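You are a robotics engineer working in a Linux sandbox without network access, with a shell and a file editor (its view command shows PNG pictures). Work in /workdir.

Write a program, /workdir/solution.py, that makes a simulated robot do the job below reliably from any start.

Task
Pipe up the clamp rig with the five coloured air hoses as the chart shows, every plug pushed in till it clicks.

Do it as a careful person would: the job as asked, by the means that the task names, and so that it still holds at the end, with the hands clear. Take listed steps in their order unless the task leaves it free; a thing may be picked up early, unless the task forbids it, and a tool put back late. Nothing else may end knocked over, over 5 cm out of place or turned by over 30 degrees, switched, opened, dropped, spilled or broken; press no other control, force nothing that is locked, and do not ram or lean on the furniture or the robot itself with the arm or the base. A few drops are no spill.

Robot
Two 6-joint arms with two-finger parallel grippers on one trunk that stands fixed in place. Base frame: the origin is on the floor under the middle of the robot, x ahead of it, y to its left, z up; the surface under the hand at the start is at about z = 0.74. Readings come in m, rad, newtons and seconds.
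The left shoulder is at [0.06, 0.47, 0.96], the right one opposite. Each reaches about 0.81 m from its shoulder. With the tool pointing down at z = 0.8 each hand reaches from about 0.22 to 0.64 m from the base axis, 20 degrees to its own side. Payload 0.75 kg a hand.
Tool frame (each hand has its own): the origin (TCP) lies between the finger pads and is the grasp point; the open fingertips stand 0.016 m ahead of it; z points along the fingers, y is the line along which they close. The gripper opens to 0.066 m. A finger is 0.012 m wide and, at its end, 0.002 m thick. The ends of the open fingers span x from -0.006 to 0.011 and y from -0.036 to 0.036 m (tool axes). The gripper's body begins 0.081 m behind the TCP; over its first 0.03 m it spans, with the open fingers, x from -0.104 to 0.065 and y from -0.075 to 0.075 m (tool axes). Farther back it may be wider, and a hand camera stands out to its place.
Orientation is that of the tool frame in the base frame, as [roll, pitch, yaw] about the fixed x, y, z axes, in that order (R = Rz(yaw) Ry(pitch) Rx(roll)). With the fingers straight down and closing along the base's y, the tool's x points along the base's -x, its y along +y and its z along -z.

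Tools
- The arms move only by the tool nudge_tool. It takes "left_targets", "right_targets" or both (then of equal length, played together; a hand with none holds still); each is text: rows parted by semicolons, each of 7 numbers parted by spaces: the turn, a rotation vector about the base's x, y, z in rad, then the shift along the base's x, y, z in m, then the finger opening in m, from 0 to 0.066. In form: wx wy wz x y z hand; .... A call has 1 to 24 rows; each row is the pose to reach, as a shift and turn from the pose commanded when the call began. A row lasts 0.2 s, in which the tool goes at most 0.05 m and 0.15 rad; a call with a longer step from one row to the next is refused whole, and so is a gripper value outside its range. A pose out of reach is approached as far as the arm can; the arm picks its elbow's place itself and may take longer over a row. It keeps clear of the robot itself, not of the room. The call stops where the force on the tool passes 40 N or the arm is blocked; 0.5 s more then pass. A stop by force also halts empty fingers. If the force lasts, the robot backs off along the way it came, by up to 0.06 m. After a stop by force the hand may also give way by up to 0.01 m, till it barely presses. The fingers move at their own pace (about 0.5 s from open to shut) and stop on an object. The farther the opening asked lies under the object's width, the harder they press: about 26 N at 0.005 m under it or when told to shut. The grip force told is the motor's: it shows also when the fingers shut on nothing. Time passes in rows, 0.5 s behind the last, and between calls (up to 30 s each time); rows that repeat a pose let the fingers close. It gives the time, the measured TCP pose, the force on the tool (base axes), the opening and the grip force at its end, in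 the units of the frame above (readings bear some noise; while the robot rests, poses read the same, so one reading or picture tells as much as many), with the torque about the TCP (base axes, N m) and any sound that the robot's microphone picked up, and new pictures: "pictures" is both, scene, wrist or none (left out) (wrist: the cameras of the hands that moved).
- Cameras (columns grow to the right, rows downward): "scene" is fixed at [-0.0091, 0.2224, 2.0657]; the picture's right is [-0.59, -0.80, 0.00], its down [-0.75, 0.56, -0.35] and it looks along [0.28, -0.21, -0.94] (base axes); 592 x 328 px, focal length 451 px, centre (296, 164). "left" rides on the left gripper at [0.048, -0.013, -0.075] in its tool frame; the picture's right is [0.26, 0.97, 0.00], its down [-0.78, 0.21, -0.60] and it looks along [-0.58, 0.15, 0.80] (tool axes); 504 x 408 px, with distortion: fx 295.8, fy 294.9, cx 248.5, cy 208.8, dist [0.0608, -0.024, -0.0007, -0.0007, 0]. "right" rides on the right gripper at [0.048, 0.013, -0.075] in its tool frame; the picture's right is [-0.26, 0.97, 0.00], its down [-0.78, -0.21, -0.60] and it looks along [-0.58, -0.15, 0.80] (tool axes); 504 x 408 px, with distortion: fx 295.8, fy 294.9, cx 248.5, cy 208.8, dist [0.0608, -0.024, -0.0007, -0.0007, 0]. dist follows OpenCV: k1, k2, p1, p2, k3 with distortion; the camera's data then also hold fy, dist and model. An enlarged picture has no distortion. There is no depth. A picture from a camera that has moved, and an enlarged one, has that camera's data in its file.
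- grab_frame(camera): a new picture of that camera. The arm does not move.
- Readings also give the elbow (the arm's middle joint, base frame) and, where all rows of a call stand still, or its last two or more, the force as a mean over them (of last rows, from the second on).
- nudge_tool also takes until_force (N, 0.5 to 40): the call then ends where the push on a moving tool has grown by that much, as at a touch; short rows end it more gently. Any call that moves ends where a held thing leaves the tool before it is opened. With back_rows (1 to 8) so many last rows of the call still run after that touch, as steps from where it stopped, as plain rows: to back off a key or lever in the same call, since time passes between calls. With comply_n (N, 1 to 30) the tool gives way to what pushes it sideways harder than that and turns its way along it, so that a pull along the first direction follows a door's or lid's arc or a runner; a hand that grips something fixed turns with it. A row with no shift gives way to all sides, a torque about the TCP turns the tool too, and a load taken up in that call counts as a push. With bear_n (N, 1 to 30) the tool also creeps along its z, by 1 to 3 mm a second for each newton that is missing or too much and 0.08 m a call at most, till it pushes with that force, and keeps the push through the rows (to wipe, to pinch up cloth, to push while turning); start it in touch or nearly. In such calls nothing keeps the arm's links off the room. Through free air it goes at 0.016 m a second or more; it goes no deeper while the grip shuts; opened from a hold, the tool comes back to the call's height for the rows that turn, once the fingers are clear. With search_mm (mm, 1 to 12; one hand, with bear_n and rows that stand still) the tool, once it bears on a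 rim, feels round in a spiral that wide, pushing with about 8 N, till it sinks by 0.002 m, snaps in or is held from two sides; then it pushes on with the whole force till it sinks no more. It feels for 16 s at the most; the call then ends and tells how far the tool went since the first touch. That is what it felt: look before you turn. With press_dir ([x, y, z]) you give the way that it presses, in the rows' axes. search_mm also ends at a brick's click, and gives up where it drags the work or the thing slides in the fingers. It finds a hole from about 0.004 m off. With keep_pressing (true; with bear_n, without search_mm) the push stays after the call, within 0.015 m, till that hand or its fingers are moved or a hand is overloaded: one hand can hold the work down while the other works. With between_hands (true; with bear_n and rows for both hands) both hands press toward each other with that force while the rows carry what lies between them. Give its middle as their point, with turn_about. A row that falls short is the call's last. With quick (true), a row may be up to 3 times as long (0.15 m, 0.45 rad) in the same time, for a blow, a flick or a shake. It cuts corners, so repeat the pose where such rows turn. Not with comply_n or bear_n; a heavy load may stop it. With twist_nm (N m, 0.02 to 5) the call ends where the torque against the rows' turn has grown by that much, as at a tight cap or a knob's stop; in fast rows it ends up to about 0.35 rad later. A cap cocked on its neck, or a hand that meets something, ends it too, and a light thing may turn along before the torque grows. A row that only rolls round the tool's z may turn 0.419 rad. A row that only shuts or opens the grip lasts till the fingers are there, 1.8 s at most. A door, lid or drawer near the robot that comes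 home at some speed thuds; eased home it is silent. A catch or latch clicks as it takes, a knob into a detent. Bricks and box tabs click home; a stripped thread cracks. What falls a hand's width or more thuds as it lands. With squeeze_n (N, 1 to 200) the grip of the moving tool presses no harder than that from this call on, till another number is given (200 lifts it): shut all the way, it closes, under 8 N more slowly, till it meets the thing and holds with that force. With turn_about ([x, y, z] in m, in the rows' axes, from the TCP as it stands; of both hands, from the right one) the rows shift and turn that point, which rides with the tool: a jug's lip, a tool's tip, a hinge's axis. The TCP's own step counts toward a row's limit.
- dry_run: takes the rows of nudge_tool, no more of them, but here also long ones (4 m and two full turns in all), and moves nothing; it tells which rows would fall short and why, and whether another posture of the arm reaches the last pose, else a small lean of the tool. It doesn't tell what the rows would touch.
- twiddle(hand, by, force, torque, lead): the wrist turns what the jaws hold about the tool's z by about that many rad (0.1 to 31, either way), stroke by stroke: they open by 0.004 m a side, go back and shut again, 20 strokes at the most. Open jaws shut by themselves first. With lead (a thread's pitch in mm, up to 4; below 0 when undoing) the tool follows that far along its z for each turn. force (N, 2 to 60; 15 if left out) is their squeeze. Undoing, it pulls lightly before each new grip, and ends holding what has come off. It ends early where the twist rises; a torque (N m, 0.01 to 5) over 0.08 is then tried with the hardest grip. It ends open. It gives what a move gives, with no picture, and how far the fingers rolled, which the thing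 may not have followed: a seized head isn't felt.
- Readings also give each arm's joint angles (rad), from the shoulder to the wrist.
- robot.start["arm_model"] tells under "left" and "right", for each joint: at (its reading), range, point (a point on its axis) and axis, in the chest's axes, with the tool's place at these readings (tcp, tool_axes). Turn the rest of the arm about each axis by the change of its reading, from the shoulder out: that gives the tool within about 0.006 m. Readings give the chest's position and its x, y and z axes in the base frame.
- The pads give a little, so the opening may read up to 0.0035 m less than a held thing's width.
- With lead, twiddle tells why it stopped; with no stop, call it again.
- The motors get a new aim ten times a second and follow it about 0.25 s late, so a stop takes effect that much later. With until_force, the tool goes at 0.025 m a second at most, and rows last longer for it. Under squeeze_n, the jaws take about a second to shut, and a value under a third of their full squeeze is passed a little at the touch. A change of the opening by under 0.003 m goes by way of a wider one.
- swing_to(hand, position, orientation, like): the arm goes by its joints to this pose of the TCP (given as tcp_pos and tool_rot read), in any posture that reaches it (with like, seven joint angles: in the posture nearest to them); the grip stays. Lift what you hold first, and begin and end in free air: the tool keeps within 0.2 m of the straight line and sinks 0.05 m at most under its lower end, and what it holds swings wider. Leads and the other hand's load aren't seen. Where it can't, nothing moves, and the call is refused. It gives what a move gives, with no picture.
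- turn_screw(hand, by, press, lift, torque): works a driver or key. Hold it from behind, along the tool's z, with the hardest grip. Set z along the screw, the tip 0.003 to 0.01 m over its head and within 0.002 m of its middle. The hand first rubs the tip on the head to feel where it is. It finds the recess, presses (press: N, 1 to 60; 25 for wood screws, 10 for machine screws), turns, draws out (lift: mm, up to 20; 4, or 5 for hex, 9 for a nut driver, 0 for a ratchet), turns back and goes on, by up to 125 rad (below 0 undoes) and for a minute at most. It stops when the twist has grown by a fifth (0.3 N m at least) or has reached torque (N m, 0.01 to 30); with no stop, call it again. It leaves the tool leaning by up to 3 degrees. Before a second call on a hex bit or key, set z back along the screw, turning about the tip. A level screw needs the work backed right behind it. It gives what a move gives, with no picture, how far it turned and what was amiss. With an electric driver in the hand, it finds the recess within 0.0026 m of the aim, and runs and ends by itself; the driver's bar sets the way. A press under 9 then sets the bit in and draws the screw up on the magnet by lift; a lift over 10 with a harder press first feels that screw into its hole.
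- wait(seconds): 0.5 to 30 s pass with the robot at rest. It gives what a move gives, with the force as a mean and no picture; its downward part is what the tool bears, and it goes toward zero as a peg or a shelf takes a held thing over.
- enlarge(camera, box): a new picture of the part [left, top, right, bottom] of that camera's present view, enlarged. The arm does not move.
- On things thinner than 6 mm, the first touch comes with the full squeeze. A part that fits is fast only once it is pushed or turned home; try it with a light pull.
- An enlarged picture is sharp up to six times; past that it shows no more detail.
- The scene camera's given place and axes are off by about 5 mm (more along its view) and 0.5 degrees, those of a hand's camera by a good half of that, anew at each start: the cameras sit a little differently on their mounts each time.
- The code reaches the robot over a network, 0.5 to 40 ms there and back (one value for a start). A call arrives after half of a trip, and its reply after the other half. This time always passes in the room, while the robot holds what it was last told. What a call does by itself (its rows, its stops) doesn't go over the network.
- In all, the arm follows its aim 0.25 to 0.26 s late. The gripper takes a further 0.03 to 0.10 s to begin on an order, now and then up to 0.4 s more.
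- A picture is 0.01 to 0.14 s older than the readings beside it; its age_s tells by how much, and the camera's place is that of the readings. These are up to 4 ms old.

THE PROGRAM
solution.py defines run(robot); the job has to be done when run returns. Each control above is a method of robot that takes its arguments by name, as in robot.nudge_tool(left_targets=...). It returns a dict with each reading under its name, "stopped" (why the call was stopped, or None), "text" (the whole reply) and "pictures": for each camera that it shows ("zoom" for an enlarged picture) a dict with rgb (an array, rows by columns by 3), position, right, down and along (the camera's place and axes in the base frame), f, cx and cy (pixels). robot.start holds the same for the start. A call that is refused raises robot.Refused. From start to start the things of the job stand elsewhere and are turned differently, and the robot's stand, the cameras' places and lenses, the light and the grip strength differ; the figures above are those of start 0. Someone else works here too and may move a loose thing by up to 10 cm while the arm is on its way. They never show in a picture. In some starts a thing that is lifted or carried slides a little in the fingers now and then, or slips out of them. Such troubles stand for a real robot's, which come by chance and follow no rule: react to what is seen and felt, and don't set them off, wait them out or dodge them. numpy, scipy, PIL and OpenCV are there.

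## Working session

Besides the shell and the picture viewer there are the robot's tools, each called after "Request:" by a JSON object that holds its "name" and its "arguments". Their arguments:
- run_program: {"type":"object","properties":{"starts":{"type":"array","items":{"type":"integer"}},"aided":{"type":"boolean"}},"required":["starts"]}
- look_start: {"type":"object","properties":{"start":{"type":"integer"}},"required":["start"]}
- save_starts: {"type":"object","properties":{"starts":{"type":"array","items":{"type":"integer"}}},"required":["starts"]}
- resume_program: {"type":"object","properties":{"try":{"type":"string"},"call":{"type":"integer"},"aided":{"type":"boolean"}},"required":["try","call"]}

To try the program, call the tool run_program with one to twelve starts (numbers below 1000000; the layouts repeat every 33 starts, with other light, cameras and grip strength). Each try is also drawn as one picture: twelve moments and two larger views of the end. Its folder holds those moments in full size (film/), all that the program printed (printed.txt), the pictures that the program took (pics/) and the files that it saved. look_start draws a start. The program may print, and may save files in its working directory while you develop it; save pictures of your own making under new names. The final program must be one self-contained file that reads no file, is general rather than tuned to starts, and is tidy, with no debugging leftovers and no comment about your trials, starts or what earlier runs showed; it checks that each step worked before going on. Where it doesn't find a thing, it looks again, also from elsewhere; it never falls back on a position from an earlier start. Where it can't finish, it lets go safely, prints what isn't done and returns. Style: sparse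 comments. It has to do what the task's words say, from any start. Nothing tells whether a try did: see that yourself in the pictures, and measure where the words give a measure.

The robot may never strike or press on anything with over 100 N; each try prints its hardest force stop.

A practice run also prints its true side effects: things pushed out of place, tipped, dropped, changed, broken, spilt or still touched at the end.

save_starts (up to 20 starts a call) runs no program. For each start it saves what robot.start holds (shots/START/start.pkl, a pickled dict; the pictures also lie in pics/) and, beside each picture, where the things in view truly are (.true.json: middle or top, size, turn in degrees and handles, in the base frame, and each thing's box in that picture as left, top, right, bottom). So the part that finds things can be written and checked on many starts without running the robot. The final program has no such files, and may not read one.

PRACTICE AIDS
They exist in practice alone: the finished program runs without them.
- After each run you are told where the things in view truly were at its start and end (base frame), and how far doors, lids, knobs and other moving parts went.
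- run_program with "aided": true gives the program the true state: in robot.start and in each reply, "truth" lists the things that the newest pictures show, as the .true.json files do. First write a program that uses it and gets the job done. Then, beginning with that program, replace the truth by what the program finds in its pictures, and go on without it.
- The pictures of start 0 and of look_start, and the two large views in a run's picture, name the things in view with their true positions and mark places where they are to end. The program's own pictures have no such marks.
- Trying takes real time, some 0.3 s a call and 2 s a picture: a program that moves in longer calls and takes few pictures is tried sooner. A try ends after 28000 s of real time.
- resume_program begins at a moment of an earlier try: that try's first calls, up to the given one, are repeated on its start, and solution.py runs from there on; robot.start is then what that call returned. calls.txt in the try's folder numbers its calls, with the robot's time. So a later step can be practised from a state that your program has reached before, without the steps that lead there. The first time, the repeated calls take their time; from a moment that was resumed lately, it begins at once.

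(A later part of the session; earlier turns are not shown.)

```bash
cd /workdir; cat src/c_motion.py src/d_plugs.py
```

```text
# ---------------------------------------------------------------- moving

WIDE = 0.066
HOLD_RANGE = 0.0105, 0.0195
JOINT_STIFFNESS = np.array([43.0, 230, 227, 10, 37, 10])


class Halt(Exception):
    """A step didn't work out."""


class NoWay(Halt):
    """A move wasn't begun, as no free way was found."""


class BadGrip(Halt):
    """The plug sits in this arm's fingers in a way that is of no use."""

    def __init__(self, arm, why):
        super().__init__(f"the plug in the {arm.hand} hand {why}")
        self.arm = arm


class Arm:
    """One arm. Its joints stick within a band round their command; the band is learnt and made up for."""

    def __init__(self, station, hand):
        self.station, self.hand = station, hand
        self.band = np.array([0.002, 0.017, 0.010, 0.007, 0.004, 0.007])
        self.sag = np.array([0.0, -0.014, 0.0, 0.0, -0.012, 0.0])
        self.way = np.zeros(6)
        self.opening = min(WIDE, self.width)
        self.command = self.read() + self.sag
        self.held = None

    def reading(self, name):
        return self.station.state[f"{self.hand}_{name}"]

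    @property
    def width(self):
        return self.reading("width")

    @property
    def error(self):
        return self.station.cal.error[self.hand]

    def read(self):
        q = np.array(self.reading("joint angles"))[[0, 1, 3, 4, 5, 6]]
        R = Rotation.from_euler("xyz", self.reading("tool_rot")).as_matrix()
        exact = ik(self.hand, np.array(self.reading("tcp_pos")), R, -0.1, 0.0)
        return exact if exact is not None and q[4] > 0.2 and norm(exact - q) < 0.05 else q

    def pose_at(self, q):
        p, R = fk(self.hand, q + self.error[:6])
        return p + R @ self.error[12:], R

    def pose(self):
        return self.pose_at(self.read())

    @property
    def tip(self):
        return self.held.placed(*self.pose()).at(TIP)

    def solve(self, p, R, margin=0.06, slack=0.008):
        """The joint readings at which the fingers truly have this pose."""
        q = ik(self.hand, p - R @ self.error[12:], R, -0.1, slack)
        if q is None:
            return None
        q = q - self.error[:6]
        return q if np.all(q > Q_LOW + margin) and np.all(q < Q_HIGH - margin) else None

    def reach(self, p, R):
        q = self.solve(p, R, 0.02, 0.003)
        if q is None:
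            raise NoWay(f"the {self.hand} arm can't reach that far")
        return q

    def line(self, p, R, step=0.02, start=None):
        """Joint waypoints of a straight move; None if part of it is out of reach."""
        p0, R0 = self.pose() if start is None else start
        spin = turn_of(R @ R0.T)
        n = max(1, int(np.ceil(max(norm(p - p0) / step, norm(spin) / (step * 5)))))
        path = [self.solve(p0 + (p - p0) * k / n, turn(spin * k / n) @ R0, 0.01, 0.002) for k in range(1, n + 1)]
        return None if any(q is None for q in path) else path

    def commands(self, path):
        """Commands that lead the joints along this path in spite of their stickiness, and how each ends up loaded."""
        q = self.read()
        load = np.clip((self.command - q - self.sag) / self.band, -1, 1)
        out = []
        for goal in path:
            load = np.clip(load + (goal - q) / 0.0012, -1, 1) * (np.abs(goal - q) > 1e-6)
            q = goal
            out.append(goal + self.sag + load * self.band)
        return out

    def learn(self, before, path):
        q = self.read()
        lag = self.command - q
        last = path[-1] - (path[-2] if len(path) > 1 else before)
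        moved = (np.abs(last) > 0.002) & ((q - before) * last > 0) & (np.abs(q - before) > 0.0015)
        self.way = np.sign(last) * moved
        self.sag = np.where(moved, lag - np.sign(last) * self.band, np.clip(self.sag, lag - self.band, lag + self.band))

    def rebase(self):
        """Sets the robot's aim outright, so that it is known again."""
        self.command = self.read() + self.sag
        p, R = fk(self.hand, self.command)
        with contextlib.suppress(Halt):
            self.station.act("swing_to", hand=self.hand, position=p.tolist(), like=list(self.reading("joint angles")),
                             orientation=Rotation.from_matrix(R).as_euler("xyz").tolist())

    def follow(self, path, opening=None):
        return self.station.follow({self: path}, {self: opening})

    def move(self, p, R=None, opening=None, step=0.02):
        path = self.line(p, self.pose()[1] if R is None else R, step)
        if path is None:
            raise Halt(f"the {self.hand} arm can't reach that far")
        return self.follow(path, opening)

    def close_in(self, p, R):
        """Goes on to a pose close ahead by steps in which no joint turns back; returns by how much it is missed."""
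        weights = np.array([1, 1, 1, 0.03, 0.03, 0.03])
        for share in (0.6, 0.9, 0.9):
            p1, R1 = self.pose()
            if norm(p - p1) < 0.0012:
                break
            J = weights[:, None] * jacobian(self.hand, self.read() + self.error[:6]) * self.way
            goal = share * weights * np.r_[p - p1, turn_of(R @ R1.T)]
            steps = nnls(np.vstack([J, 0.01 * np.eye(6)]), np.r_[goal, np.zeros(6)])[0]
            self.station.play({self: [self.command + self.way * steps]})
        return norm(p - self.pose()[0])

    def stay(self, opening, rows=2, **options):
        self.opening = opening
        return self.station.act("nudge_tool", **{f"{self.hand}_targets": ";".join([f"0 0 0 0 0 0 {opening:.4f}"] * rows)}, **options)

    def check_grip(self):
        if not HOLD_RANGE[0] < self.width < HOLD_RANGE[1]:
            raise BadGrip(self, "is not held")

    def sight(self, q=None):
        """What the camera covers at these joint angles, without a new picture."""
        view = copy.copy(self.lens)
        view.q, view.key = self.read() if q is None else q, None
        return view

    def look(self, at=None, zoom=1.0):
        """A picture from this hand; with zoom, an enlargement round the point `at`."""
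        station = self.station
        if zoom > 1:
            whole = self.sight()
            half = whole.size / zoom / 2
            middle = np.clip(whole.project(at), half, whole.size - half)
            box = [int(x) for x in (*(middle - half), *(middle + half))]
            pic = station.act("enlarge", camera=self.hand, box=box)["pictures"]["zoom"]
        else:
            pic = station.act("grab_frame", camera=self.hand)["pictures"][self.hand]
        return View(station.cal, self.hand, pic, self.read(), self.width, station.gain[self.hand])

    def aimed(self, eye, target, up, pitch=0.0):
        """The tool pose that puts the camera at `eye`, with `target` that far (rad) above the picture's middle."""
        offset, C = self.station.cal.mount[self.hand]
        W = frame(target - eye, np.cross(target - eye, up))
        W = turn(-pitch * W[:, 0]) @ W
        R = W @ C.T
        return eye - R @ offset, R


class Station:
    """The robot with what is known of it."""

    def __init__(self, robot):
        self.robot, self.state = robot, robot.start
        self.clicked = self.popped = False
        self.cal = Calibration()
        self.gain = {hand: np.ones(3, np.float32) for hand in HANDS}
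        self.arms = {hand: Arm(self, hand) for hand in HANDS}
        for hand, arm in self.arms.items():
            pic = robot.start["pictures"].get(hand) or self.act("grab_frame", camera=hand)["pictures"][hand]
            arm.lens = View(self.cal, hand, pic, arm.read(), arm.width)

    def act(self, name, **arguments):
        try:
            reply = getattr(self.robot, name)(**arguments)
        except self.robot.Refused as refusal:
            raise Halt(f"{name} was refused: {refusal}") from None
        if "left_tcp_pos" in reply:
            self.state = reply
        heard = reply.get("heard") or ""
        self.clicked, self.popped = self.clicked or "snap" in heard, self.popped or "pop" in heard
        return reply

    def rebase(self):
        for arm in self.arms.values():
            arm.rebase()

    def follow(self, paths, openings=None):
        """Leads one or both arms along joint paths."""
        before = {arm: arm.read() for arm in paths}
        for arm, opening in (openings or {}).items():
            arm.opening = arm.opening if opening is None else opening
        reply = self.play({arm: arm.commands(path) for arm, path in paths.items()})
        for arm, path in paths.items():
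            arm.learn(before[arm], path)
        return reply

    def play(self, paths):
        """Sends joint commands as rows of tool poses."""
        count = max(len(path) for path in paths.values())
        tracks = {arm: np.array([arm.command, *path]) for arm, path in paths.items()}

        def at(arm, s):
            track = tracks[arm]
            x = s * (len(track) - 1)
            i = min(int(x), len(track) - 2)
            return track[i] + (x - i) * (track[i + 1] - track[i])

        def cut(s0, s1):
            ends = [(fk(arm.hand, at(arm, s0)), fk(arm.hand, at(arm, s1))) for arm in paths]
            rows = max(max(norm(a[0] - b[0]) / 0.047, norm(turn_of(a[1] @ b[1].T)) / 0.14) for a, b in ends)
            rows = max(rows, *(np.abs(at(arm, s1) - at(arm, s0)).max() / 0.25 for arm in paths))
            stops = np.linspace(s0, s1, int(rows) + 2)
            return [s1] if rows < 1 else [s for a, b in zip(stops, stops[1:]) for s in cut(a, b)]

        marks = [s for k in range(count) for s in cut(k / count, (k + 1) / count)]
        for first in range(0, len(marks), 24):
            chunk, targets = marks[first:first + 24], {}
            for arm in paths:
                p0, R0 = fk(arm.hand, arm.command)
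                poses = [fk(arm.hand, at(arm, s)) for s in chunk]
                targets[f"{arm.hand}_targets"] = ";".join(
                    " ".join(f"{x:.5f}" for x in (*turn_of(R @ R0.T), *(p - p0), arm.opening)) for p, R in poses)
            reply = self.act("nudge_tool", **targets)
            if reply["stopped"]:
                self.rebase()
                raise Halt(f"a move was stopped: {reply['stopped']}")
            for arm in paths:
                arm.command = at(arm, chunk[-1])
        return reply


def joint_line(q0, q1, step=0.12):
    n = int(np.abs(q1 - q0).max() / step) + 1
    return [q0 + (q1 - q0) * k / n for k in range(1, n + 1)]


# ---------------------------------------------------------------- finding plugs

PAINT = {"red": (198, 70, 65), "blue": (60, 113, 218), "yellow": (222, 184, 56), "green": (65, 155, 90),
         "white": (238, 232, 225)}
HAND_SHADOW = np.array([1.5, 0, 0])

# A plug along its axis, from its middle toward the tip (m), and its radii.
TIP, NUT, TAIL, BOOT = 0.020, -0.0015, -0.020, -0.0278
TIP_R, STEM_R, BODY_R, BOOT_R, HOSE_R = 0.0025, 0.00365, 0.0073, 0.00465, 0.003


class Plug:
    def __init__(self, centre, axis, score=0.0):
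        self.centre, self.axis, self.score = np.asarray(centre, float), unit(axis), score

    def at(self, along):
        return self.centre + along * self.axis

    def placed(self, p, R):
        """From the frame with this pose to the room's."""
        return Plug(p + R @ self.centre, R @ self.axis, self.score)

    def within(self, p, R):
        return Plug((self.centre - p) @ R, self.axis @ R, self.score)


def tone(rgb):
    """Log brightness and two numbers for the hue, scaled so that 1 is a plain difference."""
    rgb = np.asarray(rgb, np.float32)
    top = rgb.max(-1) + 12
    r, g, b = np.moveaxis(rgb, -1, 0)
    return np.stack([np.log(top) / 0.3, (r - (g + b) / 2) / top / 0.16, 0.866 * (g - b) / top / 0.16], -1)


def paint(tones, colour):
    """How well these tones fit a hose colour, 0 to 1."""
    hue = tone(PAINT[colour])[1:]
    if colour == "white":
        return np.exp(-((tones[..., 1:] - hue) ** 2).sum(-1) / 1.2) * np.clip((tones[..., 0] - 13.6) / 1.5, 0, 1)
    along = tones[..., 1:] @ hue / (hue @ hue)
    across = tones[..., 1:] @ [-hue[1], hue[0]] / (hue @ hue) / np.maximum(along, 0.1)
    return np.clip(along * 1.6 - 0.25, 0, 1) * np.exp(-(across / 0.24) ** 2)


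def tones_of(view):
    if view.tones is None:
        view.tones = tone(cv2.GaussianBlur(view.rgb, (0, 0), 0.6))
    return view.tones


def facing(centres, axes, eye):
    """For each plug: its axis, its side, its front toward the eye, and the axis as the eye sees it."""
    sight = unit(eye - centres)
    side = unit(np.cross(axes, sight))
    return np.stack([axes, side, np.cross(side, axes), np.cross(sight, side)], -2)


def patches():
    def row(along, across, radius=0.0):
        return [(t, a, np.sqrt(max(radius ** 2 - a * a, 0)), 0) for t in along for a in across]

    groups = {"body": row((-0.005, -0.011, -0.017), (-0.004, 0, 0.004), BODY_R),
              "beside": row((-0.006, -0.016), (-0.0105, 0.0105)), "beside boot": row((-0.025,), (-0.008, 0.008)),
              "boot": row((-0.024,), (-0.002, 0.002), 0.0035), "nut": row((0.003,), (-0.005, 0, 0.005), BODY_R),
              "hose": row((-0.033,), (0,)), "stem": row((0.014,), (-0.0018, 0.0018))}
    ends = np.cumsum([len(g) for g in groups.values()])
    return np.concatenate(list(groups.values())), {k: slice(e - len(g), e) for (k, g), e in zip(groups.items(), ends)}


def outline():
    """Stretches of a plug's outline: points, outward normals, weights, and what lies inside."""
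    k = np.linspace(0, 1, 5)[:, None]
    stretches = []
    for t0, r0, t1, r1, weight, kind in ((-0.004, BODY_R, -0.010, BODY_R, 1.0, "body"), (-0.012, BODY_R, -0.018, BODY_R, 1.0, "body"),
                                         (-0.022, 0.00425, -0.0265, 0.00355, 0.6, "boot"), (0.011, STEM_R, 0.016, STEM_R, 0.7, "steel")):
        for s in (-1, 1):
            stretches.append(((1 - k) * [t0, s * r0, 0, 0] + k * [t1, s * r1, 0, 0], 0 * k + [0, s, 0, 0], weight, kind))
    for t, r, a0, a1, way, kind in ((NUT, BODY_R, 0.6, 1.4, 1, "paint"), (NUT, BODY_R, 1.74, 2.54, 1, "paint"),
                                    (TAIL, BOOT_R, 0.9, 2.24, -1, "paint"), (BOOT, HOSE_R, 0.9, 2.24, 1, "paint"),
                                    (TIP, TIP_R, 0.9, 2.24, 1, "steel")):
        a = a0 + k * (a1 - a0)
        stretches.append((np.c_[0 * k + t, r * np.cos(a), r * np.sin(a), 0 * k], 0 * k + [0, 0, 0, way], 0.8 if t == TIP else 1.0, kind))
    return [np.array(x) for x in zip(*stretches)]


PATCHES, PATCH = patches()
EDGES, EDGE_NORMALS, EDGE_WEIGHTS, EDGE_KINDS = outline()
TAIL_EDGE, TIP_EDGE = 10, 12


def contrast(inner, outer, colour):
    """How strongly each stretch of the outline stands out in the way it should."""
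    step = (inner - outer) / (np.maximum(inner, outer).max(-1, keepdims=True) + 25)
    hue = unit(np.ones(3) if colour == "white" else PAINT[colour] - np.mean(PAINT[colour]))
    painted, plain = step @ hue * (1.0 if colour == "white" else 1.7), np.linalg.norm(step, axis=-1)
    body = plain if colour == "white" else painted
    return np.select([EDGE_KINDS == "paint", EDGE_KINDS == "body", EDGE_KINDS == "boot"], [painted, body, -1.7 * step.mean(-1)], plain)


def edge_points(view, centres, axes):
    basis = facing(centres, axes, view.eye)[:, None]
    points = centres[:, None, None] + EDGES @ basis
    ahead = ((view.eye - centres) * axes).sum(-1)[:, None, None]
    points[:, TAIL_EDGE] += (ahead > TAIL) * (BODY_R - BOOT_R) * basis[:, :, 2]
    points[:, TIP_EDGE] -= (ahead > TIP) * 2 * EDGES[TIP_EDGE, :, 2:3] * basis[:, :, 2]
    return points, EDGE_NORMALS @ basis


def patch_score(view, colour, centres, axes):
    """How much the areas where these plugs would lie look like a plug, about 0 to 1."""
    pixels = view.project(centres[:, None] + PATCHES @ facing(centres, axes, view.eye))
    tones = sample(tones_of(view), pixels)
    mean = {name: tones[:, at].mean(1) for name, at in PATCH.items()}
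    body, boot = mean["body"], mean["boot"]
    alike = np.exp(-0.5 * (((tones - body[:, None]) * [0.8, 1, 1]) ** 2).sum(-1))
    part = {name: alike[:, at].mean(1) for name, at in PATCH.items()}
    if colour == "white":
        # It may be as grey as what is behind it, so it is told by the shades that follow each other along it.
        shape = (1 - 0.15 * part["beside"]) * np.clip(0.4 + 0.3 * (mean["beside boot"] - boot)[:, 0], 0.5, 1)
        for name, shade, weight in (("hose", 0, 0.6), ("boot", 3.8, 0.95), ("nut", 1.8, 0.7), ("stem", 2.4, 0.6)):
            off = (mean[name] - body + [shade, 0, 0]) / [1.2, 0.7, 0.7]
            shape *= 1 - weight + weight * np.exp(-0.5 * (off ** 2).sum(1))
    else:
        black = np.clip((15.2 - boot[:, 0]) / 1.5, 0, 1) * np.linalg.norm((body - boot)[:, 1:], axis=1)
        dark = np.clip(np.maximum(body[:, 0] - boot[:, 0], black) / 2.5, 0, 1)
        shape = ((0.3 + 0.7 * dark) * (1 - 0.4 * part["beside"] - 0.2 * part["beside boot"]) * (1 - 0.6 * part["nut"])
                 * (0.7 + 0.3 * part["hose"]))
    return paint(body, colour) * part["body"] * shape * view.inside(pixels[:, PATCH["body"]]).all(1)


def edge_score(view, colour, centres, axes, spread):
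    points, normals = edge_points(view, centres, axes)
    spread = max(spread, 0.9 * np.median(view.depth(centres)) / view.f[0])
    inner, outer = (view.sample(points + way * spread * normals).mean(2) for way in (-1, 1))
    return np.tanh(np.maximum(contrast(inner, outer, colour), 0) ** 0.7 * 1.5) @ EDGE_WEIGHTS / EDGE_WEIGHTS.sum()


def plug_score(views, colour, centres, axes, spread=None):
    scores = np.array([patch_score(v, colour, centres, axes) for v in views])
    if spread:
        scores = np.sqrt(scores) * np.array([edge_score(v, colour, centres, axes, spread) for v in views])
    return scores.mean(0)


def improve(views, colour, plug, shift=0.003, swing=0.2, rounds=12, count=220):
    """The best-looking pose near this one, by a narrowing random search."""
    rng = np.random.default_rng(0)
    across = frame(plug.axis, plug.axis[[1, 2, 0]] + [0.3, -0.2, 0.1])[:, :2].T
    middle = plug.at(-0.011)
    mean, cov = np.zeros(5), np.diag(np.array([shift] * 3 + [swing] * 2) ** 2)
    for k in range(rounds):
        x = np.vstack([mean, rng.multivariate_normal(mean, cov, count)])
        axes = unit(plug.axis + x[:, 3:] @ across)
        centres = middle + x[:, :3] + 0.011 * axes
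        score = plug_score(views, colour, centres, axes, max(0.0005, 0.0018 * 0.8 ** k))
        best = x[np.argsort(-score)[:count // 8]]
        cov = 0.3 * cov + 0.7 * (best - mean).T @ (best - mean) / len(best)
        mean = best.mean(0)
    i = score.argmax()
    return Plug(centres[i], axes[i], score[i])


def polish(views, colour, plug, prior=None):
    """Least-squares fit of the outline to the nearest edges; `prior` gives further residuals for a plug."""
    for reach in (0.0012, 0.0007):
        sights = []
        for view in views:
            points, normals = (x[0] for x in edge_points(view, plug.centre[None], plug.axis[None]))
            pixel = view.depth(plug.centre) / view.f[0]
            if pixel <= 0:
                continue
            step = max(0.0001, pixel / 2)
            offsets = np.arange(-int(max(reach / step, 4)) - 2, int(max(reach / step, 4)) + 3) * step
            profile = view.sample(points + offsets[:, None, None, None] * normals).mean(2)
            level = profile.max(-1, keepdims=True)
            slope = contrast(profile[:-4], profile[4:], colour)
            slope *= (np.maximum(level[:-4], level[4:])[..., 0] + 25) / (level.mean(0)[:, 0] + 25)
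            weighted = slope * np.exp(-0.5 * (offsets[2:-2, None] / offsets[-3]) ** 2)
            for j, i in enumerate(weighted.argmax(0)):
                if 0 < i < len(slope) - 1 and slope[i, j] > 0.03 and view.inside(view.project(points[j])).all():
                    found = offsets[i + 2] + step * peak_offset(slope[i - 1:i + 2, j])
                    at = view.project(points[j] + found * normals[j])
                    way = unit(view.project(points[j] + (found + pixel) * normals[j]) - at)
                    sigma = (0.3 + 0.00006 / pixel) * (1 + 0.08 / slope[i, j]) / EDGE_WEIGHTS[j]
                    sights.append((view, j, at, way / sigma, pixel))
        start, across = plug, frame(plug.axis, plug.axis[[1, 2, 0]] + [0.3, -0.2, 0.1])[:, :2].T

        def moved(x):
            return Plug(start.centre + x[:3], start.axis + x[3:5] @ across, start.score)

        def residuals(x):
            p, out = moved(x), [x[:3] / 0.004, x[3:5] / 0.15, x[5:] / 0.0002]
            for view, swell in zip(views, x[5:]):
                points, normals = (e[0] for e in edge_points(view, p.centre[None], p.axis[None]))
                points[:4] += swell * normals[:4]
                pixels = view.project(points)
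                out.append([((pixels[j] - at) * way).sum(1).mean() for v, j, at, way, _ in sights if v is view])
            return np.concatenate(out + ([prior(p)] if prior else []))

        plug = moved(least_squares(residuals, np.zeros(5 + len(views)), loss="cauchy", f_scale=1.5,
                                   x_scale=[0.001] * 3 + [0.03] * 2 + [0.0002] * len(views), max_nfev=15).x)
    return plug


def find_held(view, colour, held):
    """The plug between the pads, in the tool's frame. It is sought near their middle plane, round where it was last."""
    p, R = view.pose()[2:]
    start = np.r_[held.at(-0.011) * [1, 0, 1], np.arctan2(held.axis[0], held.axis[2])]

    def poses(x):
        axes = np.c_[np.sin(x[:, 3]), 0 * x[:, 3], np.cos(x[:, 3])] @ R.T
        return p + x[:, :3] @ R.T + 0.011 * axes, axes

    def rate(x, spread):
        centres, axes = poses(x)
        tones = sample(tones_of(view), view.project(centres[:, None] + PATCHES[PATCH["body"]] @ facing(centres, axes, view.eye)))
        score = edge_score(view, colour, centres, axes, spread) * np.sqrt(paint(tones + HAND_SHADOW, colour).mean(1))
        return score - 0.02 * np.linalg.norm((x - start) / [0.01, 0.0012, 0.01, 0.4], axis=1)

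    steps = np.array([0.002, 0.0007, 0.002, 0.12])
    x = start + np.mgrid[-7:8, 0:1, -6:7, -6:7].reshape(4, -1).T * steps
    for k in range(6):
        score = rate(x, max(0.0004, 0.0015 * 0.7 ** k))
        best = x[np.argsort(-score)[:60 if k < 2 else 16]]
        x = best[:, None] + np.mgrid[-1:2, -1:2, -1:2, -1:2].reshape(4, -1).T * steps * 0.75 ** k * [0.5, 1, 1, 0.5]
        x = np.unique(x.reshape(-1, 4).round(6), axis=0)
    centres, axes = poses(best[:1])
    plug = Plug(centres[0], axes[0], score.max())
    return polish([view], colour, plug, lambda a: [(a.at(-0.011) - p) @ R[:, 1] / 0.001, a.axis @ R[:, 1] / 0.02]).within(p, R)


def anchors(view, colour, depth, count=10):
    """Pixels that may be the middle of a plug's body or of its boot, each with that place along the plug."""
    tones, scale = tones_of(view), view.f[0] / depth
    painted = paint(tones, colour).astype(np.float32)

    def blob(image, radius):
        return cv2.GaussianBlur(image, (0, 0), radius * scale) - cv2.GaussianBlur(image, (0, 0), 2.2 * radius * scale)

    near = cv2.GaussianBlur(painted, (0, 0), 0.008 * scale)
    bodies = blob(painted * tones[..., 0] if colour == "white" else painted, 0.0048)
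    for response, along in ((bodies, -0.011), (np.minimum(-blob(tones[..., 0], 0.0025), 1.5) * near, -0.024)):
        size = int(0.012 * scale) | 1
        v, u = np.nonzero((response == cv2.dilate(response, np.ones((size, size)))) & (response > 0.03))
        for i in np.argsort(-response[v, u])[:count * (4 if colour == "white" else 1)]:
            yield np.array([u[i], v[i]], float), along


def find_plugs(views, colour, low, high, toward=None, keep=4):
    """The plugs of this colour in the box from `low` to `high`, the clearest first; `toward` is about where they point."""
    low, high = np.asarray(low, float), np.asarray(high, float)

    def allowed(axes):
        return 1 if toward is None else axes @ toward > 0.5

    leads = []
    angles = np.linspace(0, 2 * np.pi, 30, endpoint=False)
    for view in views:
        depth = np.clip(view.depth((low + high) / 2), 0.09, 0.4)
        for pixel, along in anchors(view, colour, depth):
            ray = view.rays([pixel])[0]
            points = view.eye + np.arange(0.06, 0.6, 0.003)[:, None] * ray
            points = points[np.all((points > low) & (points < high), axis=1)]
            if not len(points):
                continue
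            x, y, _ = frame(ray, view.pose()[1][:, 0]).T
            flat = np.cos(angles)[:, None] * x + np.sin(angles)[:, None] * y
            tries = np.array([(p, unit(f + t * ray), f) for p in points[np.linspace(0, len(points) - 1, 3).astype(int)]
                              for f in flat for t in (-0.7, 0.0, 0.7)])
            score = patch_score(view, colour, tries[:, 0] - along * tries[:, 1], tries[:, 1]) * allowed(tries[:, 1])
            leads.append((score.max(), points, tries[score.argmax(), 2], ray, along))
    rough = []
    for _, points, flat, ray, along in sorted(leads, key=lambda lead: -lead[0])[:8 * keep]:
        axes = np.tile([unit(flat + t * ray) for t in np.tan(np.linspace(-1.0, 1.0, 9))], (len(points), 1))
        centres = np.repeat(points, 9, axis=0) - along * axes
        score = plug_score(views, colour, centres, axes, 0.002) * allowed(axes)
        rough.append(Plug(centres[score.argmax()], axes[score.argmax()], score.max()))
    plugs = distinct([improve(views, colour, plug) for plug in distinct(rough, 0.007)[:keep]])
    return [plug for plug in plugs if plug.score > 0.15]


def distinct(plugs, gap=0.012):
    kept = []
    for plug in sorted(plugs, key=lambda p: -p.score):
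        if all(norm(plug.at(-0.011) - other.at(-0.011)) > gap for other in kept):
            kept.append(plug)
    return kept


def trace_hose(views, colour, plug, count=11, step=0.015):
    """Points along the hose that leaves a plug, as two pictures show it."""
    bends = np.mgrid[-3:4, -3:4].reshape(2, -1).T * 0.13
    paths, ways, scores = plug.at(BOOT)[None, None], -plug.axis[None], np.zeros(1)
    for _ in range(count):
        across = unit(np.cross(ways, views[0].eye - plug.centre))
        ways = unit(ways[:, None] + bends @ np.stack([across, np.cross(ways, across)], 1)).reshape(-1, 3)
        paths = np.repeat(paths, len(bends), axis=0)
        scores = (scores[:, None] - 1.5 * (bends ** 2).sum(1)).ravel()
        points = paths[:, -1] + np.array([0.33, 0.67, 1])[:, None, None] * step * ways
        for view in views:
            aside = 2.2 * HOSE_R * unit(np.cross(ways, points - view.eye))
            middle, left, right = (sample(tones_of(view), view.project(points + k * aside)) for k in (0, -1, 1))
            ridge = np.sqrt(np.maximum(((middle - left) * (middle - right)).sum(-1), 0))
            scores += (np.tanh(3 * ridge) * (0.3 + 0.7 * paint(middle, colour))).mean(0)
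        best = np.argsort(-scores)[:60]
        paths, ways, scores = np.concatenate([paths[best], points[-1, best, None]], 1), ways[best], scores[best]
    return paths[0]
```

```bash
cd /workdir; cat src/e_plan.py src/f_survey.py
```

```text
# ---------------------------------------------------------------- planning

# The rig's parts in its own frame (mm, from corner to corner).
RIG_PARTS = np.array([[(-37, -118, -40), (18, 119, 0)], [(-139, 46, -40), (-94, 144, 0)], [(-139, -99, -40), (-94, 0, 0)],
                      [(-36, 156, -40), (18, 204, 10)], [(-158, -143, -52), (41, 214, -40)], [(18, -100, -40), (43, 100, -2)],
                      [(-129, -143, -40), (-105, 190, -8)], [(18, 165, -52), (110, 195, 0)]]) / 1000
PLATFORM = np.array([[(-0.5, -0.6, 0.0), (0.18, 0.6, 0.825)]])
HOSE_LENGTH = 0.33
GRIP_AT = -0.0105
RELEASE = 0.025
SLANT = np.radians(50)
DOWN = np.diag([-1.0, 1.0, -1.0])


def park_pose(hand):
    return np.array([0.30, -0.40 * MIRROR[hand], 1.06]), DOWN


def lattice(xs, ys, zs):
    return np.array(list(itertools.product(xs, ys, zs)), float) / 1000


HAND_BODY = np.vstack([lattice((-30, 0, 30), range(-75, 76, 25), (-81, -110)), lattice((48, 65), (-22, 0, 22), (-68, -95)),
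                       lattice((-97, -65), (-25, 0, 25), (-98,)), lattice((-104, -70), (-25, 25), (-118, -150)),
                       lattice((-35, 35), (-40, 40), (-150, -200))])


def finger_points(opening):
    return np.array([(x, side * y, 0.016 - back) for back in (0, 0.012, 0.026, 0.042, 0.06, 0.08) for side in (-1, 1)
                     for x in (-0.0021 - 0.33 * min(back, 0.06), 0.0079 + 0.22 * min(back, 0.06))
                     for y in (opening / 2, opening / 2 + 0.002 + 0.42 * min(back, 0.06))])


def body(arm, q, opening=None):
    """Balls that cover an arm from the elbow on: middles and radii."""
    elbow, wrist, p, R = chain(arm.hand, q + arm.error[:6])
    local = np.vstack([finger_points(max(arm.opening, 0.015) if opening is None else opening), HAND_BODY])
    forearm = np.linspace(elbow, wrist, 7)
    return (np.vstack([p + (local + arm.error[12:]) @ R.T, forearm]),
            np.r_[np.clip(0.08 * (0.016 - local[:, 2]), 0, 0.006), np.full(len(forearm), 0.04)])


def box_gap(points, boxes):
    over = np.maximum(boxes[:, 0] - points[:, None], points[:, None] - boxes[:, 1])
    return (np.linalg.norm(np.maximum(over, 0), axis=-1) + np.minimum(over.max(-1), 0)).min(1)


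def ball_gap(a, b):
    return float((cdist(a[0], b[0]) - a[1][:, None] - b[1]).min())


def grasp_pose(plug, side, slant, depth=0.011):
    """The tool pose for gripping a plug from this side, the fingers slanting toward its tip."""
    side = unit(side - plug.axis * (side @ plug.axis))
    R = frame(plug.axis * np.cos(slant) - side * np.sin(slant), plug.axis)
    return plug.at(GRIP_AT) - R @ [0.003, 0, depth], R


def upright_pose(held, tip, lean):
    """The tool pose that stands a held plug tip down at this point, the hand leaning toward the bearing `lean`."""
    R = frame(-UP, -heading(lean)) @ frame(held.axis, UP).T
    return tip - R @ held.at(TIP), R


def nominal_hold(slant=SLANT):
    axis = np.array([np.sin(slant), 0, np.cos(slant)])
    return Plug([0.003, 0, 0.010] - GRIP_AT * axis, axis)


def ahead(points, p, R):
    """How far these points are in front of a hand that holds a plug upright, and how far above the plug."""
    local = (points - p) @ R - [0.003, 0, 0.008]
    return local @ [-np.cos(SLANT), 0, np.sin(SLANT)], local @ [-np.sin(SLANT), 0, -np.cos(SLANT)]


def awkward(hand, q):
    """A cost for postures near a straight wrist, a straight elbow or a joint's end."""
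    ends = np.minimum(q - Q_LOW, Q_HIGH - q).min()
    return 8 * max(0, 0.4 - q[4]) + 3 * max(0, 0.6 - q[2]) + 5 * max(0, 0.25 - ends)


def arch(a, b):
    """Points along a hose whose plugs stand at these two places."""
    s = np.linspace(0, np.pi, 15)[:, None]
    return a + (b - a) * (1 - np.cos(s)) / 2 + UP * (0.036 + (HOSE_LENGTH - 0.5 * norm(b - a)) / 2 * np.sin(s))


class Room:
    """What the arms have to keep clear of, and the ways round it."""

    def __init__(self, station):
        self.station, self.cal = station, station.cal
        self.seated = {}
        self.chart = None
        self.hose = None
        self.blind = []

    @property
    def anchor(self):
        """Where the hose being worked on leaves the rig, if one end of it is in."""
        ports = [name for name, colour in self.seated.items() if colour == self.hose]
        return self.cal.port(ports[0]) + 0.04 * UP if len(ports) == 1 else None

    def gap(self, balls):
        """The least distance to anything hard."""
        points, radii = balls
        gaps = np.minimum(points[:, 2] - TABLE, box_gap(points, PLATFORM))
        if self.cal.rig is not None:
            local = (points - self.cal.to_world(np.zeros(3))) @ rot_z(self.cal.rig[2])
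            plugs = [[PORTS[name] - [0.007, 0.007, 0], PORTS[name] + [0.007, 0.007, 0.06]] for name in self.seated]
            gaps = np.minimum(gaps, box_gap(local, np.array([*RIG_PARTS, *plugs])))
        if self.chart is not None:
            gaps = np.minimum(gaps, self.chart.gap(points))
        return float((gaps - radii).min())

    def brush(self, balls):
        """A cost for coming near the hoses that are plugged in at both ends."""
        arches = [arch(self.cal.port(a), self.cal.port(b)) for a, b in itertools.combinations(self.seated, 2)
                  if self.seated[a] == self.seated[b]]
        if not arches:
            return 0.0
        return float(np.maximum(0.03 - (cdist(balls[0], np.vstack(arches)) - balls[1][:, None]).min(0), 0).sum()) * 30

    def leans(self, arm, held, socket):
        """The bearings toward which this hand can lean to put a plug in a socket, with their costs, best first."""
        options = []
        home = np.arctan2(*(shoulder(arm.hand) - socket)[1::-1])
        for lean in home + np.radians(np.arange(-80, 81, 5)):
            poses = [upright_pose(held, socket + height * UP, lean) for height in (-0.014, 0.05)]
            qs = [arm.solve(*pose) for pose in poses]
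            if any(q is None or q[4] < 0.2 for q in qs):
                continue
            balls = body(arm, qs[0], RELEASE)
            gap = self.gap(balls)
            if gap > 0:
                sight = np.linspace(socket, arm.sight(qs[0]).eye, 8)[1:] + 0.008 * UP
                hidden = any(cdist(sight[:, :2], self.cal.port(name)[None, :2]).min() < 0.018 for name in self.seated)
                hidden += sum(norm(place - socket) < 0.02 and abs(bearing - lean) < 0.4 for place, bearing in self.blind)
                cost = (max(awkward(arm.hand, q) for q in qs) + self.brush(balls) + 150 * max(0, 0.008 - gap) + 3 * hidden
                        + 0.3 * abs(lean - home))
                options.append((cost, lean))
        return sorted(options)

    def hands_for(self, port):
        """The arms that can plug this port about as well as any."""
        leans = {arm: self.leans(arm, nominal_hold(), self.cal.port(port)) for arm in self.station.arms.values()}
        costs = {arm: options[0][0] for arm, options in leans.items() if options}
        return [arm for arm in costs if costs[arm] < min(costs.values()) + 1.5]

    def slants(self, arm, ports):
        """The slants of grip with which this hand gets to its port about as well as with any."""
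        socket = self.cal.port(min(ports, key=lambda name: MIRROR[arm.hand] * PORTS[name][1]))
        counts = {s: len(self.leans(arm, nominal_hold(np.radians(s)), socket)) for s in (44, 50, 56, 63)}
        return [s for s in counts if counts[s] >= min(10, 0.6 * max(counts.values())) or not counts[50]]

    def grasps(self, arm, plug, slants, other, hose=None):
        """The ways in which this hand can grip a plug, clear of the other arm's balls: (cost, side, slant)."""
        plug = Plug(np.maximum(plug.centre, [-1, -1, TABLE + BODY_R]), plug.axis)
        across = frame(plug.axis, UP if abs(plug.axis[2]) < 0.9 else heading(0))
        options = []
        for roll, slant in itertools.product(np.radians(np.arange(0, 360, 10)), np.radians(slants)):
            side = across @ heading(roll)
            p, R = grasp_pose(plug, side, slant)
            qs = [arm.solve(p - back * R[:, 2], R) for back in (0, 0.07)]
            if any(q is None or q[4] < 0.2 for q in qs) or R[2, 2] > 0.1:
                continue
            balls = [body(arm, q, 0.026) for q in qs]
            fingers, rest = (min(self.gap((b[0][part], b[1][part])) for b in balls) for part in (slice(8, 48), slice(48, None)))
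            apart = min(ball_gap(b, other) for b in balls)
            if min(fingers, rest) > 0 and self.gap(balls[0]) > -0.003 and apart > 0.02:
                cost = (max(awkward(arm.hand, q) for q in qs) + self.brush(balls[0]) + 3 * abs(slant - SLANT)
                        + 100 * max(0, 0.006 - fingers, 0.012 - rest) + 20 * max(0, 0.05 - apart))
                if hose is None:
                    cost += 2 * (across[2, 0] - side[2]) * across[2, 0]
                else:
                    cost += 80 * max(0, 0.008 - ahead(hose[-4:], p, R)[0].min()) + 0.5 * (across[2, 0] - side[2]) * across[2, 0]
                options.append((cost, side, slant))
        return options

    def grip_depth(self, arm, plug, side, slant):
        """How near to the tool point the plug can be taken without the fingertips touching anything."""
        for depth in (0.006, 0.0085):
            q = arm.solve(*grasp_pose(plug, side, slant, depth))
            if q is not None and self.gap(body(arm, q, 0.028)) > 0.006:
                return depth
        return 0.011

    def standing_places(self, arm, takers):
        """Joint angles for standing the held plug on its tip, under the arch of its hose, where one of these arms can grip it."""
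        options = []
        for span, bearing in itertools.product((0.14, 0.17, 0.2, 0.23), np.radians(range(75, 286, 15))):
            spot = (self.anchor + span * heading(bearing)) * [1, 1, 0] + (TABLE + 0.02) * UP
            mine = self.gap((spot[None] + 0.018 * UP, 0)) > 0.03 and self.leans(arm, arm.held, spot)
            theirs = mine and [lean for taker in takers for lean in self.leans(taker, nominal_hold(), spot)]
            if theirs:
                cost = mine[0][0] + min(theirs)[0] + 15 * abs(span - 0.16) + self.brush((arch(self.anchor - 0.04 * UP, spot), np.zeros(15)))
                options.append((cost, arm.reach(*upright_pose(arm.held, spot - 0.014 * UP, mine[0][1]))))
        return [q for _, q in sorted(options, key=lambda option: option[0])]

    def lying_places(self, arm):
        """Joint angles for laying the held plug on the table where it is easy to grip, best first."""
        slant = np.clip(np.arctan2(arm.held.axis[0], arm.held.axis[2]), SLANT, np.pi - SLANT)
        options = []
        for x, y, bearing in itertools.product((0.29, 0.33, 0.4), np.arange(-0.4, 0.41, 0.05), np.radians(range(60, 301, 30))):
            plug = Plug([x, y, TABLE + 0.025], heading(bearing))
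            qs = [arm.solve(*grasp_pose(plug, UP, s)) for s in (slant, SLANT)]
            tail = plug.centre - (np.array([0.45, -0.3 * MIRROR[arm.hand], TABLE]) if self.anchor is None else self.anchor)
            if all(q is not None and q[4] > 0.2 for q in qs) and 0.1 < norm(tail) < HOSE_LENGTH - 0.08:
                balls = [body(arm, q, 0.028) for q in qs]
                if min(self.gap(b) for b in balls) > 0.01 and self.gap((plug.centre[None], 0)) > 0.024:
                    cost = sum(awkward(arm.hand, q) + self.brush(b) for q, b in zip(qs, balls))
                    options.append((cost + angle_between(tail, plug.axis), qs[0]))
        return [q for _, q in sorted(options, key=lambda option: option[0])]

    def lifted(self, arm, q, height):
        """The same tool pose higher up, drawn in toward the shoulder as far as need be."""
        p, R = arm.pose_at(q)
        inward = unit((shoulder(arm.hand) - p) * [1, 1, 0])
        for k in range(8):
            high = arm.solve(p + height * UP + 0.02 * k * inward, R)
            if high is not None and high[4] > 0.2:
                return high
        return q

    def travel(self, goals, opening=None, floor=0.0):
        """Takes one or both arms to these joint angles by the best of a few ways; `floor` is the least tool height."""
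        arms = self.station.arms.values()
        starts = {arm: arm.read() for arm in arms}
        ends = {**starts, **goals}
        width = {arm: max(arm.opening, opening or 0.015) if arm in goals else None for arm in arms}

        def measure(qs):
            balls = {arm: body(arm, qs[arm], width[arm]) for arm in arms}
            tied = [arm.pose_at(qs[arm]) for arm in arms if arm.held]
            slack = hook = 1.0
            if len(tied) == 2:
                slack = HOSE_LENGTH - 0.04 - norm(tied[0][0] - tied[1][0])
                # A hose that leads up and back from a hand gets caught on the top of its gripper.
                hook = min(0.08 + np.subtract(*ahead(far[0], *near)) for near, far in (tied, tied[::-1]))
            elif tied and self.anchor is not None:
                slack = HOSE_LENGTH - 0.04 - norm(tied[0][0] - self.anchor)
            return (np.array([min(self.gap(balls[arm]) for arm in goals) - 0.015, ball_gap(*balls.values()) - 0.03, slack, hook,
                              min(arm.pose_at(qs[arm])[0][2] for arm in goals) - floor]),
                    sum(self.brush(balls[arm]) for arm in goals))

        def through(stops):
            stops, way = [starts] + [{**starts, **stop} for stop in stops if stop] + [ends], []
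            for a, b in zip(stops, stops[1:]):
                count = int(max(np.abs((b[arm] - a[arm]) * [1.6, 1.6, 1.6, 1, 1, 0.8]).max() for arm in goals) / 0.11) + 1
                way += [{arm: a[arm] + (b[arm] - a[arm]) * (k + 1) / count for arm in arms} for k in range(count)]
            return way

        def detour(arm, share):
            q = starts[arm] + (ends[arm] - starts[arm]) * np.clip(share + rng.normal(0, 0.15), 0, 1)
            p, R = arm.pose_at(q)
            moved = arm.solve(p + rng.normal([0, -0.02 * MIRROR[arm.hand], 0.03], 0.04), R)
            return q if moved is None or moved[4] < 0.2 else moved

        least = np.minimum(np.minimum(measure(starts)[0], measure(ends)[0]) - 0.003, 0)
        rng = np.random.default_rng(0)
        parked = [None] if any(arm.held for arm in goals) else [None, {a: a.solve(*park_pose(a.hand)) for a in goals}]
        ways = [through([up and {a: self.lifted(a, starts[a], up) for a in goals}, middle,
                         down and {a: self.lifted(a, goals[a], down) for a in goals}])
                for up, down, middle in itertools.product((0, 0.08, 0.18), (0, 0.08, 0.18), parked)]
        best, best_cost = None, np.inf
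        for _ in range(6):
            for way in sorted(ways, key=len):
                cost = 0.15 * len(way)
                for qs in way[1::3] + way[2::3] + way[::3]:
                    if cost >= best_cost:
                        break
                    margins, brush = measure(qs)
                    cost += brush if np.all(margins >= least) else np.inf
                if cost < best_cost:
                    best, best_cost = way, cost
            if best:
                break
            ways = [through([{a: detour(a, share) for a in goals} for share in shares]) for shares in [(0.5,), (0.3, 0.7)] * 40]
        else:
            raise NoWay("there is no free way for the arm")
        self.station.follow({arm: [qs[arm] for qs in best] for arm in goals}, {arm: opening for arm in goals})


# ---------------------------------------------------------------- first look round

def white_balance(views):
    pixels = np.concatenate([v.rgb[::6, ::6].reshape(-1, 3) for v in views])
    level = pixels.mean(1)
    plain = pixels[(level > np.percentile(level, 45)) & (np.ptp(pixels, axis=1) < 0.35 * level)]
    return (150 / np.median(plain, axis=0)).astype(np.float32)


def calibrate(station):
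    """Finds the rig, and from pictures of its sockets the errors of both arms and cameras."""
    cal = station.cal
    for arm in station.arms.values():
        arm.move(arm.pose()[0] * [1, 1, 0] + [0, 0, 1.06], opening=WIDE, step=0.04)
        arm.follow(joint_line(arm.read(), arm.solve(*park_pose(arm.hand))))
        arm.rebase()
    for hand, arm in station.arms.items():
        side, views = -MIRROR[hand], []
        for guess in ([cal.to_world([-0.05, 0.03, 0])] if cal.rig is not None else []) + [
                np.array([x, y, PORT_Z]) for x in (0.46, 0.38, 0.54) for y in (-0.03, 0.08, -0.14)]:
            q = arm.solve(*arm.aimed(guess + [-0.14, 0.06 * side, 0.30], guess, -UP, 0.42))
            if q is None:
                continue
            arm.follow(joint_line(arm.read(), q))
            views.append(arm.look())
            station.gain[hand] = station.gain[hand] * white_balance(views[-1:])
            views[-1].rgb *= white_balance(views[-1:])
            match = match_rig(views[-1])
            if match:
                break
        else:
            raise Halt("the rig wasn't found")
        if cal.rig is None:
            cal.rig = match[0]
        cal.marks.append((views[-1], SOCKETS[match[1]], match[2], 1.0, False))
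        cal.fit()
        middle = cal.to_world([-0.05, 0.03, 0])
        for bearing, height, away, roll in ((190, 0.20, 0.13, -1.0), (150, 0.17, 0.19, -0.5), (100, 0.17, 0.19, 0.0),
                                            (120, 0.20, 0.13, 0.9), (170, 0.20, 0.15, 1.1)):
            eye = middle + away * heading(np.radians(bearing) * side) + height * UP
            q = arm.solve(*arm.aimed(eye, middle, turn(unit(middle - eye) * roll * side) @ -UP, 0.3), 0.1)
            if q is not None and q[4] > 0.2:
                arm.follow(joint_line(arm.read(), q))
                views.append(arm.look())
                match = match_rig(views[-1])
                if match:
                    cal.marks.append((views[-1], SOCKETS[match[1]], match[2], 1.0, False))
                else:
                    note_sockets(views[-1], 0.012)
                cal.fit()
        cal.marks = [m for m in cal.marks if m[0].hand != hand]
        for view in views:
            note_sockets(view)
        note_fingertips(views)
        cal.fit()
        arm.follow(joint_line(arm.read(), arm.solve(*park_pose(hand))))



class Chart:
    """The chart on its easel. Places on it are given in m from its top left corner, rightward and downward."""

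    SIZE, LEAN, FOOT = np.array([0.42, 0.297]), np.radians(28.3), TABLE + 0.004
    PANELS = [((16, 56, 296, 276), 0.0), ((25, 85, 62, 142), 0.7), ((90, 85, 275, 142), 0.7),
              ((69, 202, 147, 249), 0.7), ((182, 202, 260, 249), 0.7)]
    CIRCLES = [0.182, 0.105] - SOCKETS[:, [1, 0]] * [0.77, 1.05]

    def __init__(self, pose):
        self.pose = pose

    @classmethod
    def spots(cls, poses, places):
        up = cls.SIZE[1] - places[:, 1]
        flat = up * np.sin(cls.LEAN) + 1j * (cls.SIZE[0] / 2 - places[:, 0])
        flat = (poses[:, 0] + 1j * poses[:, 1])[:, None] + np.exp(1j * poses[:, 2:]) * flat
        return np.stack([flat.real, flat.imag, 0 * flat.real + cls.FOOT + up * np.cos(cls.LEAN)], -1)

    @classmethod
    def likeness(cls, view, poses, step):
        """How well the picture's light and shade fit the chart at each of these poses."""
        places = np.array(list(itertools.product(np.arange(6, 340, step), np.arange(44, 290, step))), float)
        shade = np.ones(len(places))
        for (u0, v0, u1, v1), level in cls.PANELS:
            shade[np.all((places > (u0, v0)) & (places < (u1, v1)), axis=1)] = level
        keep = (places[:, 0] < 304) | (places[:, 1] > 262)
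        places, shade = places[keep] / 1000, shade[keep]
        grey = cv2.medianBlur(np.clip(view.rgb.max(2), 0, 255).astype(np.uint8), 3).astype(np.float32)
        scores = []
        for part in np.array_split(poses, len(poses) // 2000 + 1):
            pixels = view.project(cls.spots(part, places))
            seen = sample(grey, pixels)
            w = view.inside(pixels) & (seen > 70)
            count = w.sum(1, keepdims=True) + 1e-6
            a, b = (w * (x - (w * x).sum(1, keepdims=True) / count) for x in (seen, shade))
            scores.append((unit(a) * unit(b)).sum(1) * np.minimum(w.mean(1) / 0.7, 1))
        return np.concatenate(scores)

    @classmethod
    def find(cls, view, rig):
        poses = rig + np.array(list(itertools.product(np.arange(0, 0.3, 0.012), np.arange(-0.25, 0.3, 0.012), np.arange(-0.48, 0.5, 0.12))))
        rng, spread = np.random.default_rng(0), np.array([0.008, 0.008, 0.06])
        for k in range(6):
            scores = cls.likeness(view, poses, 7 if k else 19)
            best = poses[np.argsort(-scores)[:12]]
            poses = np.vstack([best, np.repeat(best, 15, axis=0) + rng.normal(size=(180, 3)) * spread * 0.65 ** k])
        return cls(best[0]) if scores.max() > 0.6 else None

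    def at(self, places):
        return self.spots(self.pose[None], np.reshape(places, (-1, 2)))[0]

    def gap(self, points):
        local = (points - [*self.pose[:2], self.FOOT]) @ rot_z(self.pose[2]) @ rot_y(self.LEAN)
        return box_gap(local, np.array([[(-0.012, -self.SIZE[0] / 2, -0.05), (0.2, self.SIZE[0] / 2, self.SIZE[1])]]))

    def read(self, view):
        """The two ports that each colour's line joins; None if the picture leaves any doubt."""
        ring = np.array([r * heading(a)[:2] for a in np.linspace(0, 2 * np.pi, 60) for r in (0.0155, 0.018)])
        pixels = view.project(self.at(self.CIRCLES[:, None] + ring)).reshape(10, -1, 2, 2)
        rgb = sample(view.rgb, pixels)
        paper = np.median(rgb, axis=(1, 2))
        if not view.inside(pixels).all() or np.any(np.percentile(rgb.max(-1), 10, axis=(1, 2)) < 0.4 * paper.max()):
            return None
        tones = tone(rgb * 215 / np.median(paper, axis=0))
        colours = [colour for colour in PAINT if colour != "white"]
        met = np.array([paint(tones, colour).min(2).max(1) for colour in colours])
        names = np.where(met.max(0) > 0.4, np.array(colours)[met.argmax(0)], "white")
        pairs = {colour: [port for port, name in zip(PORTS, names) if name == colour] for colour in PAINT}
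        return pairs if all(len(ports) == 2 for ports in pairs.values()) else None
```

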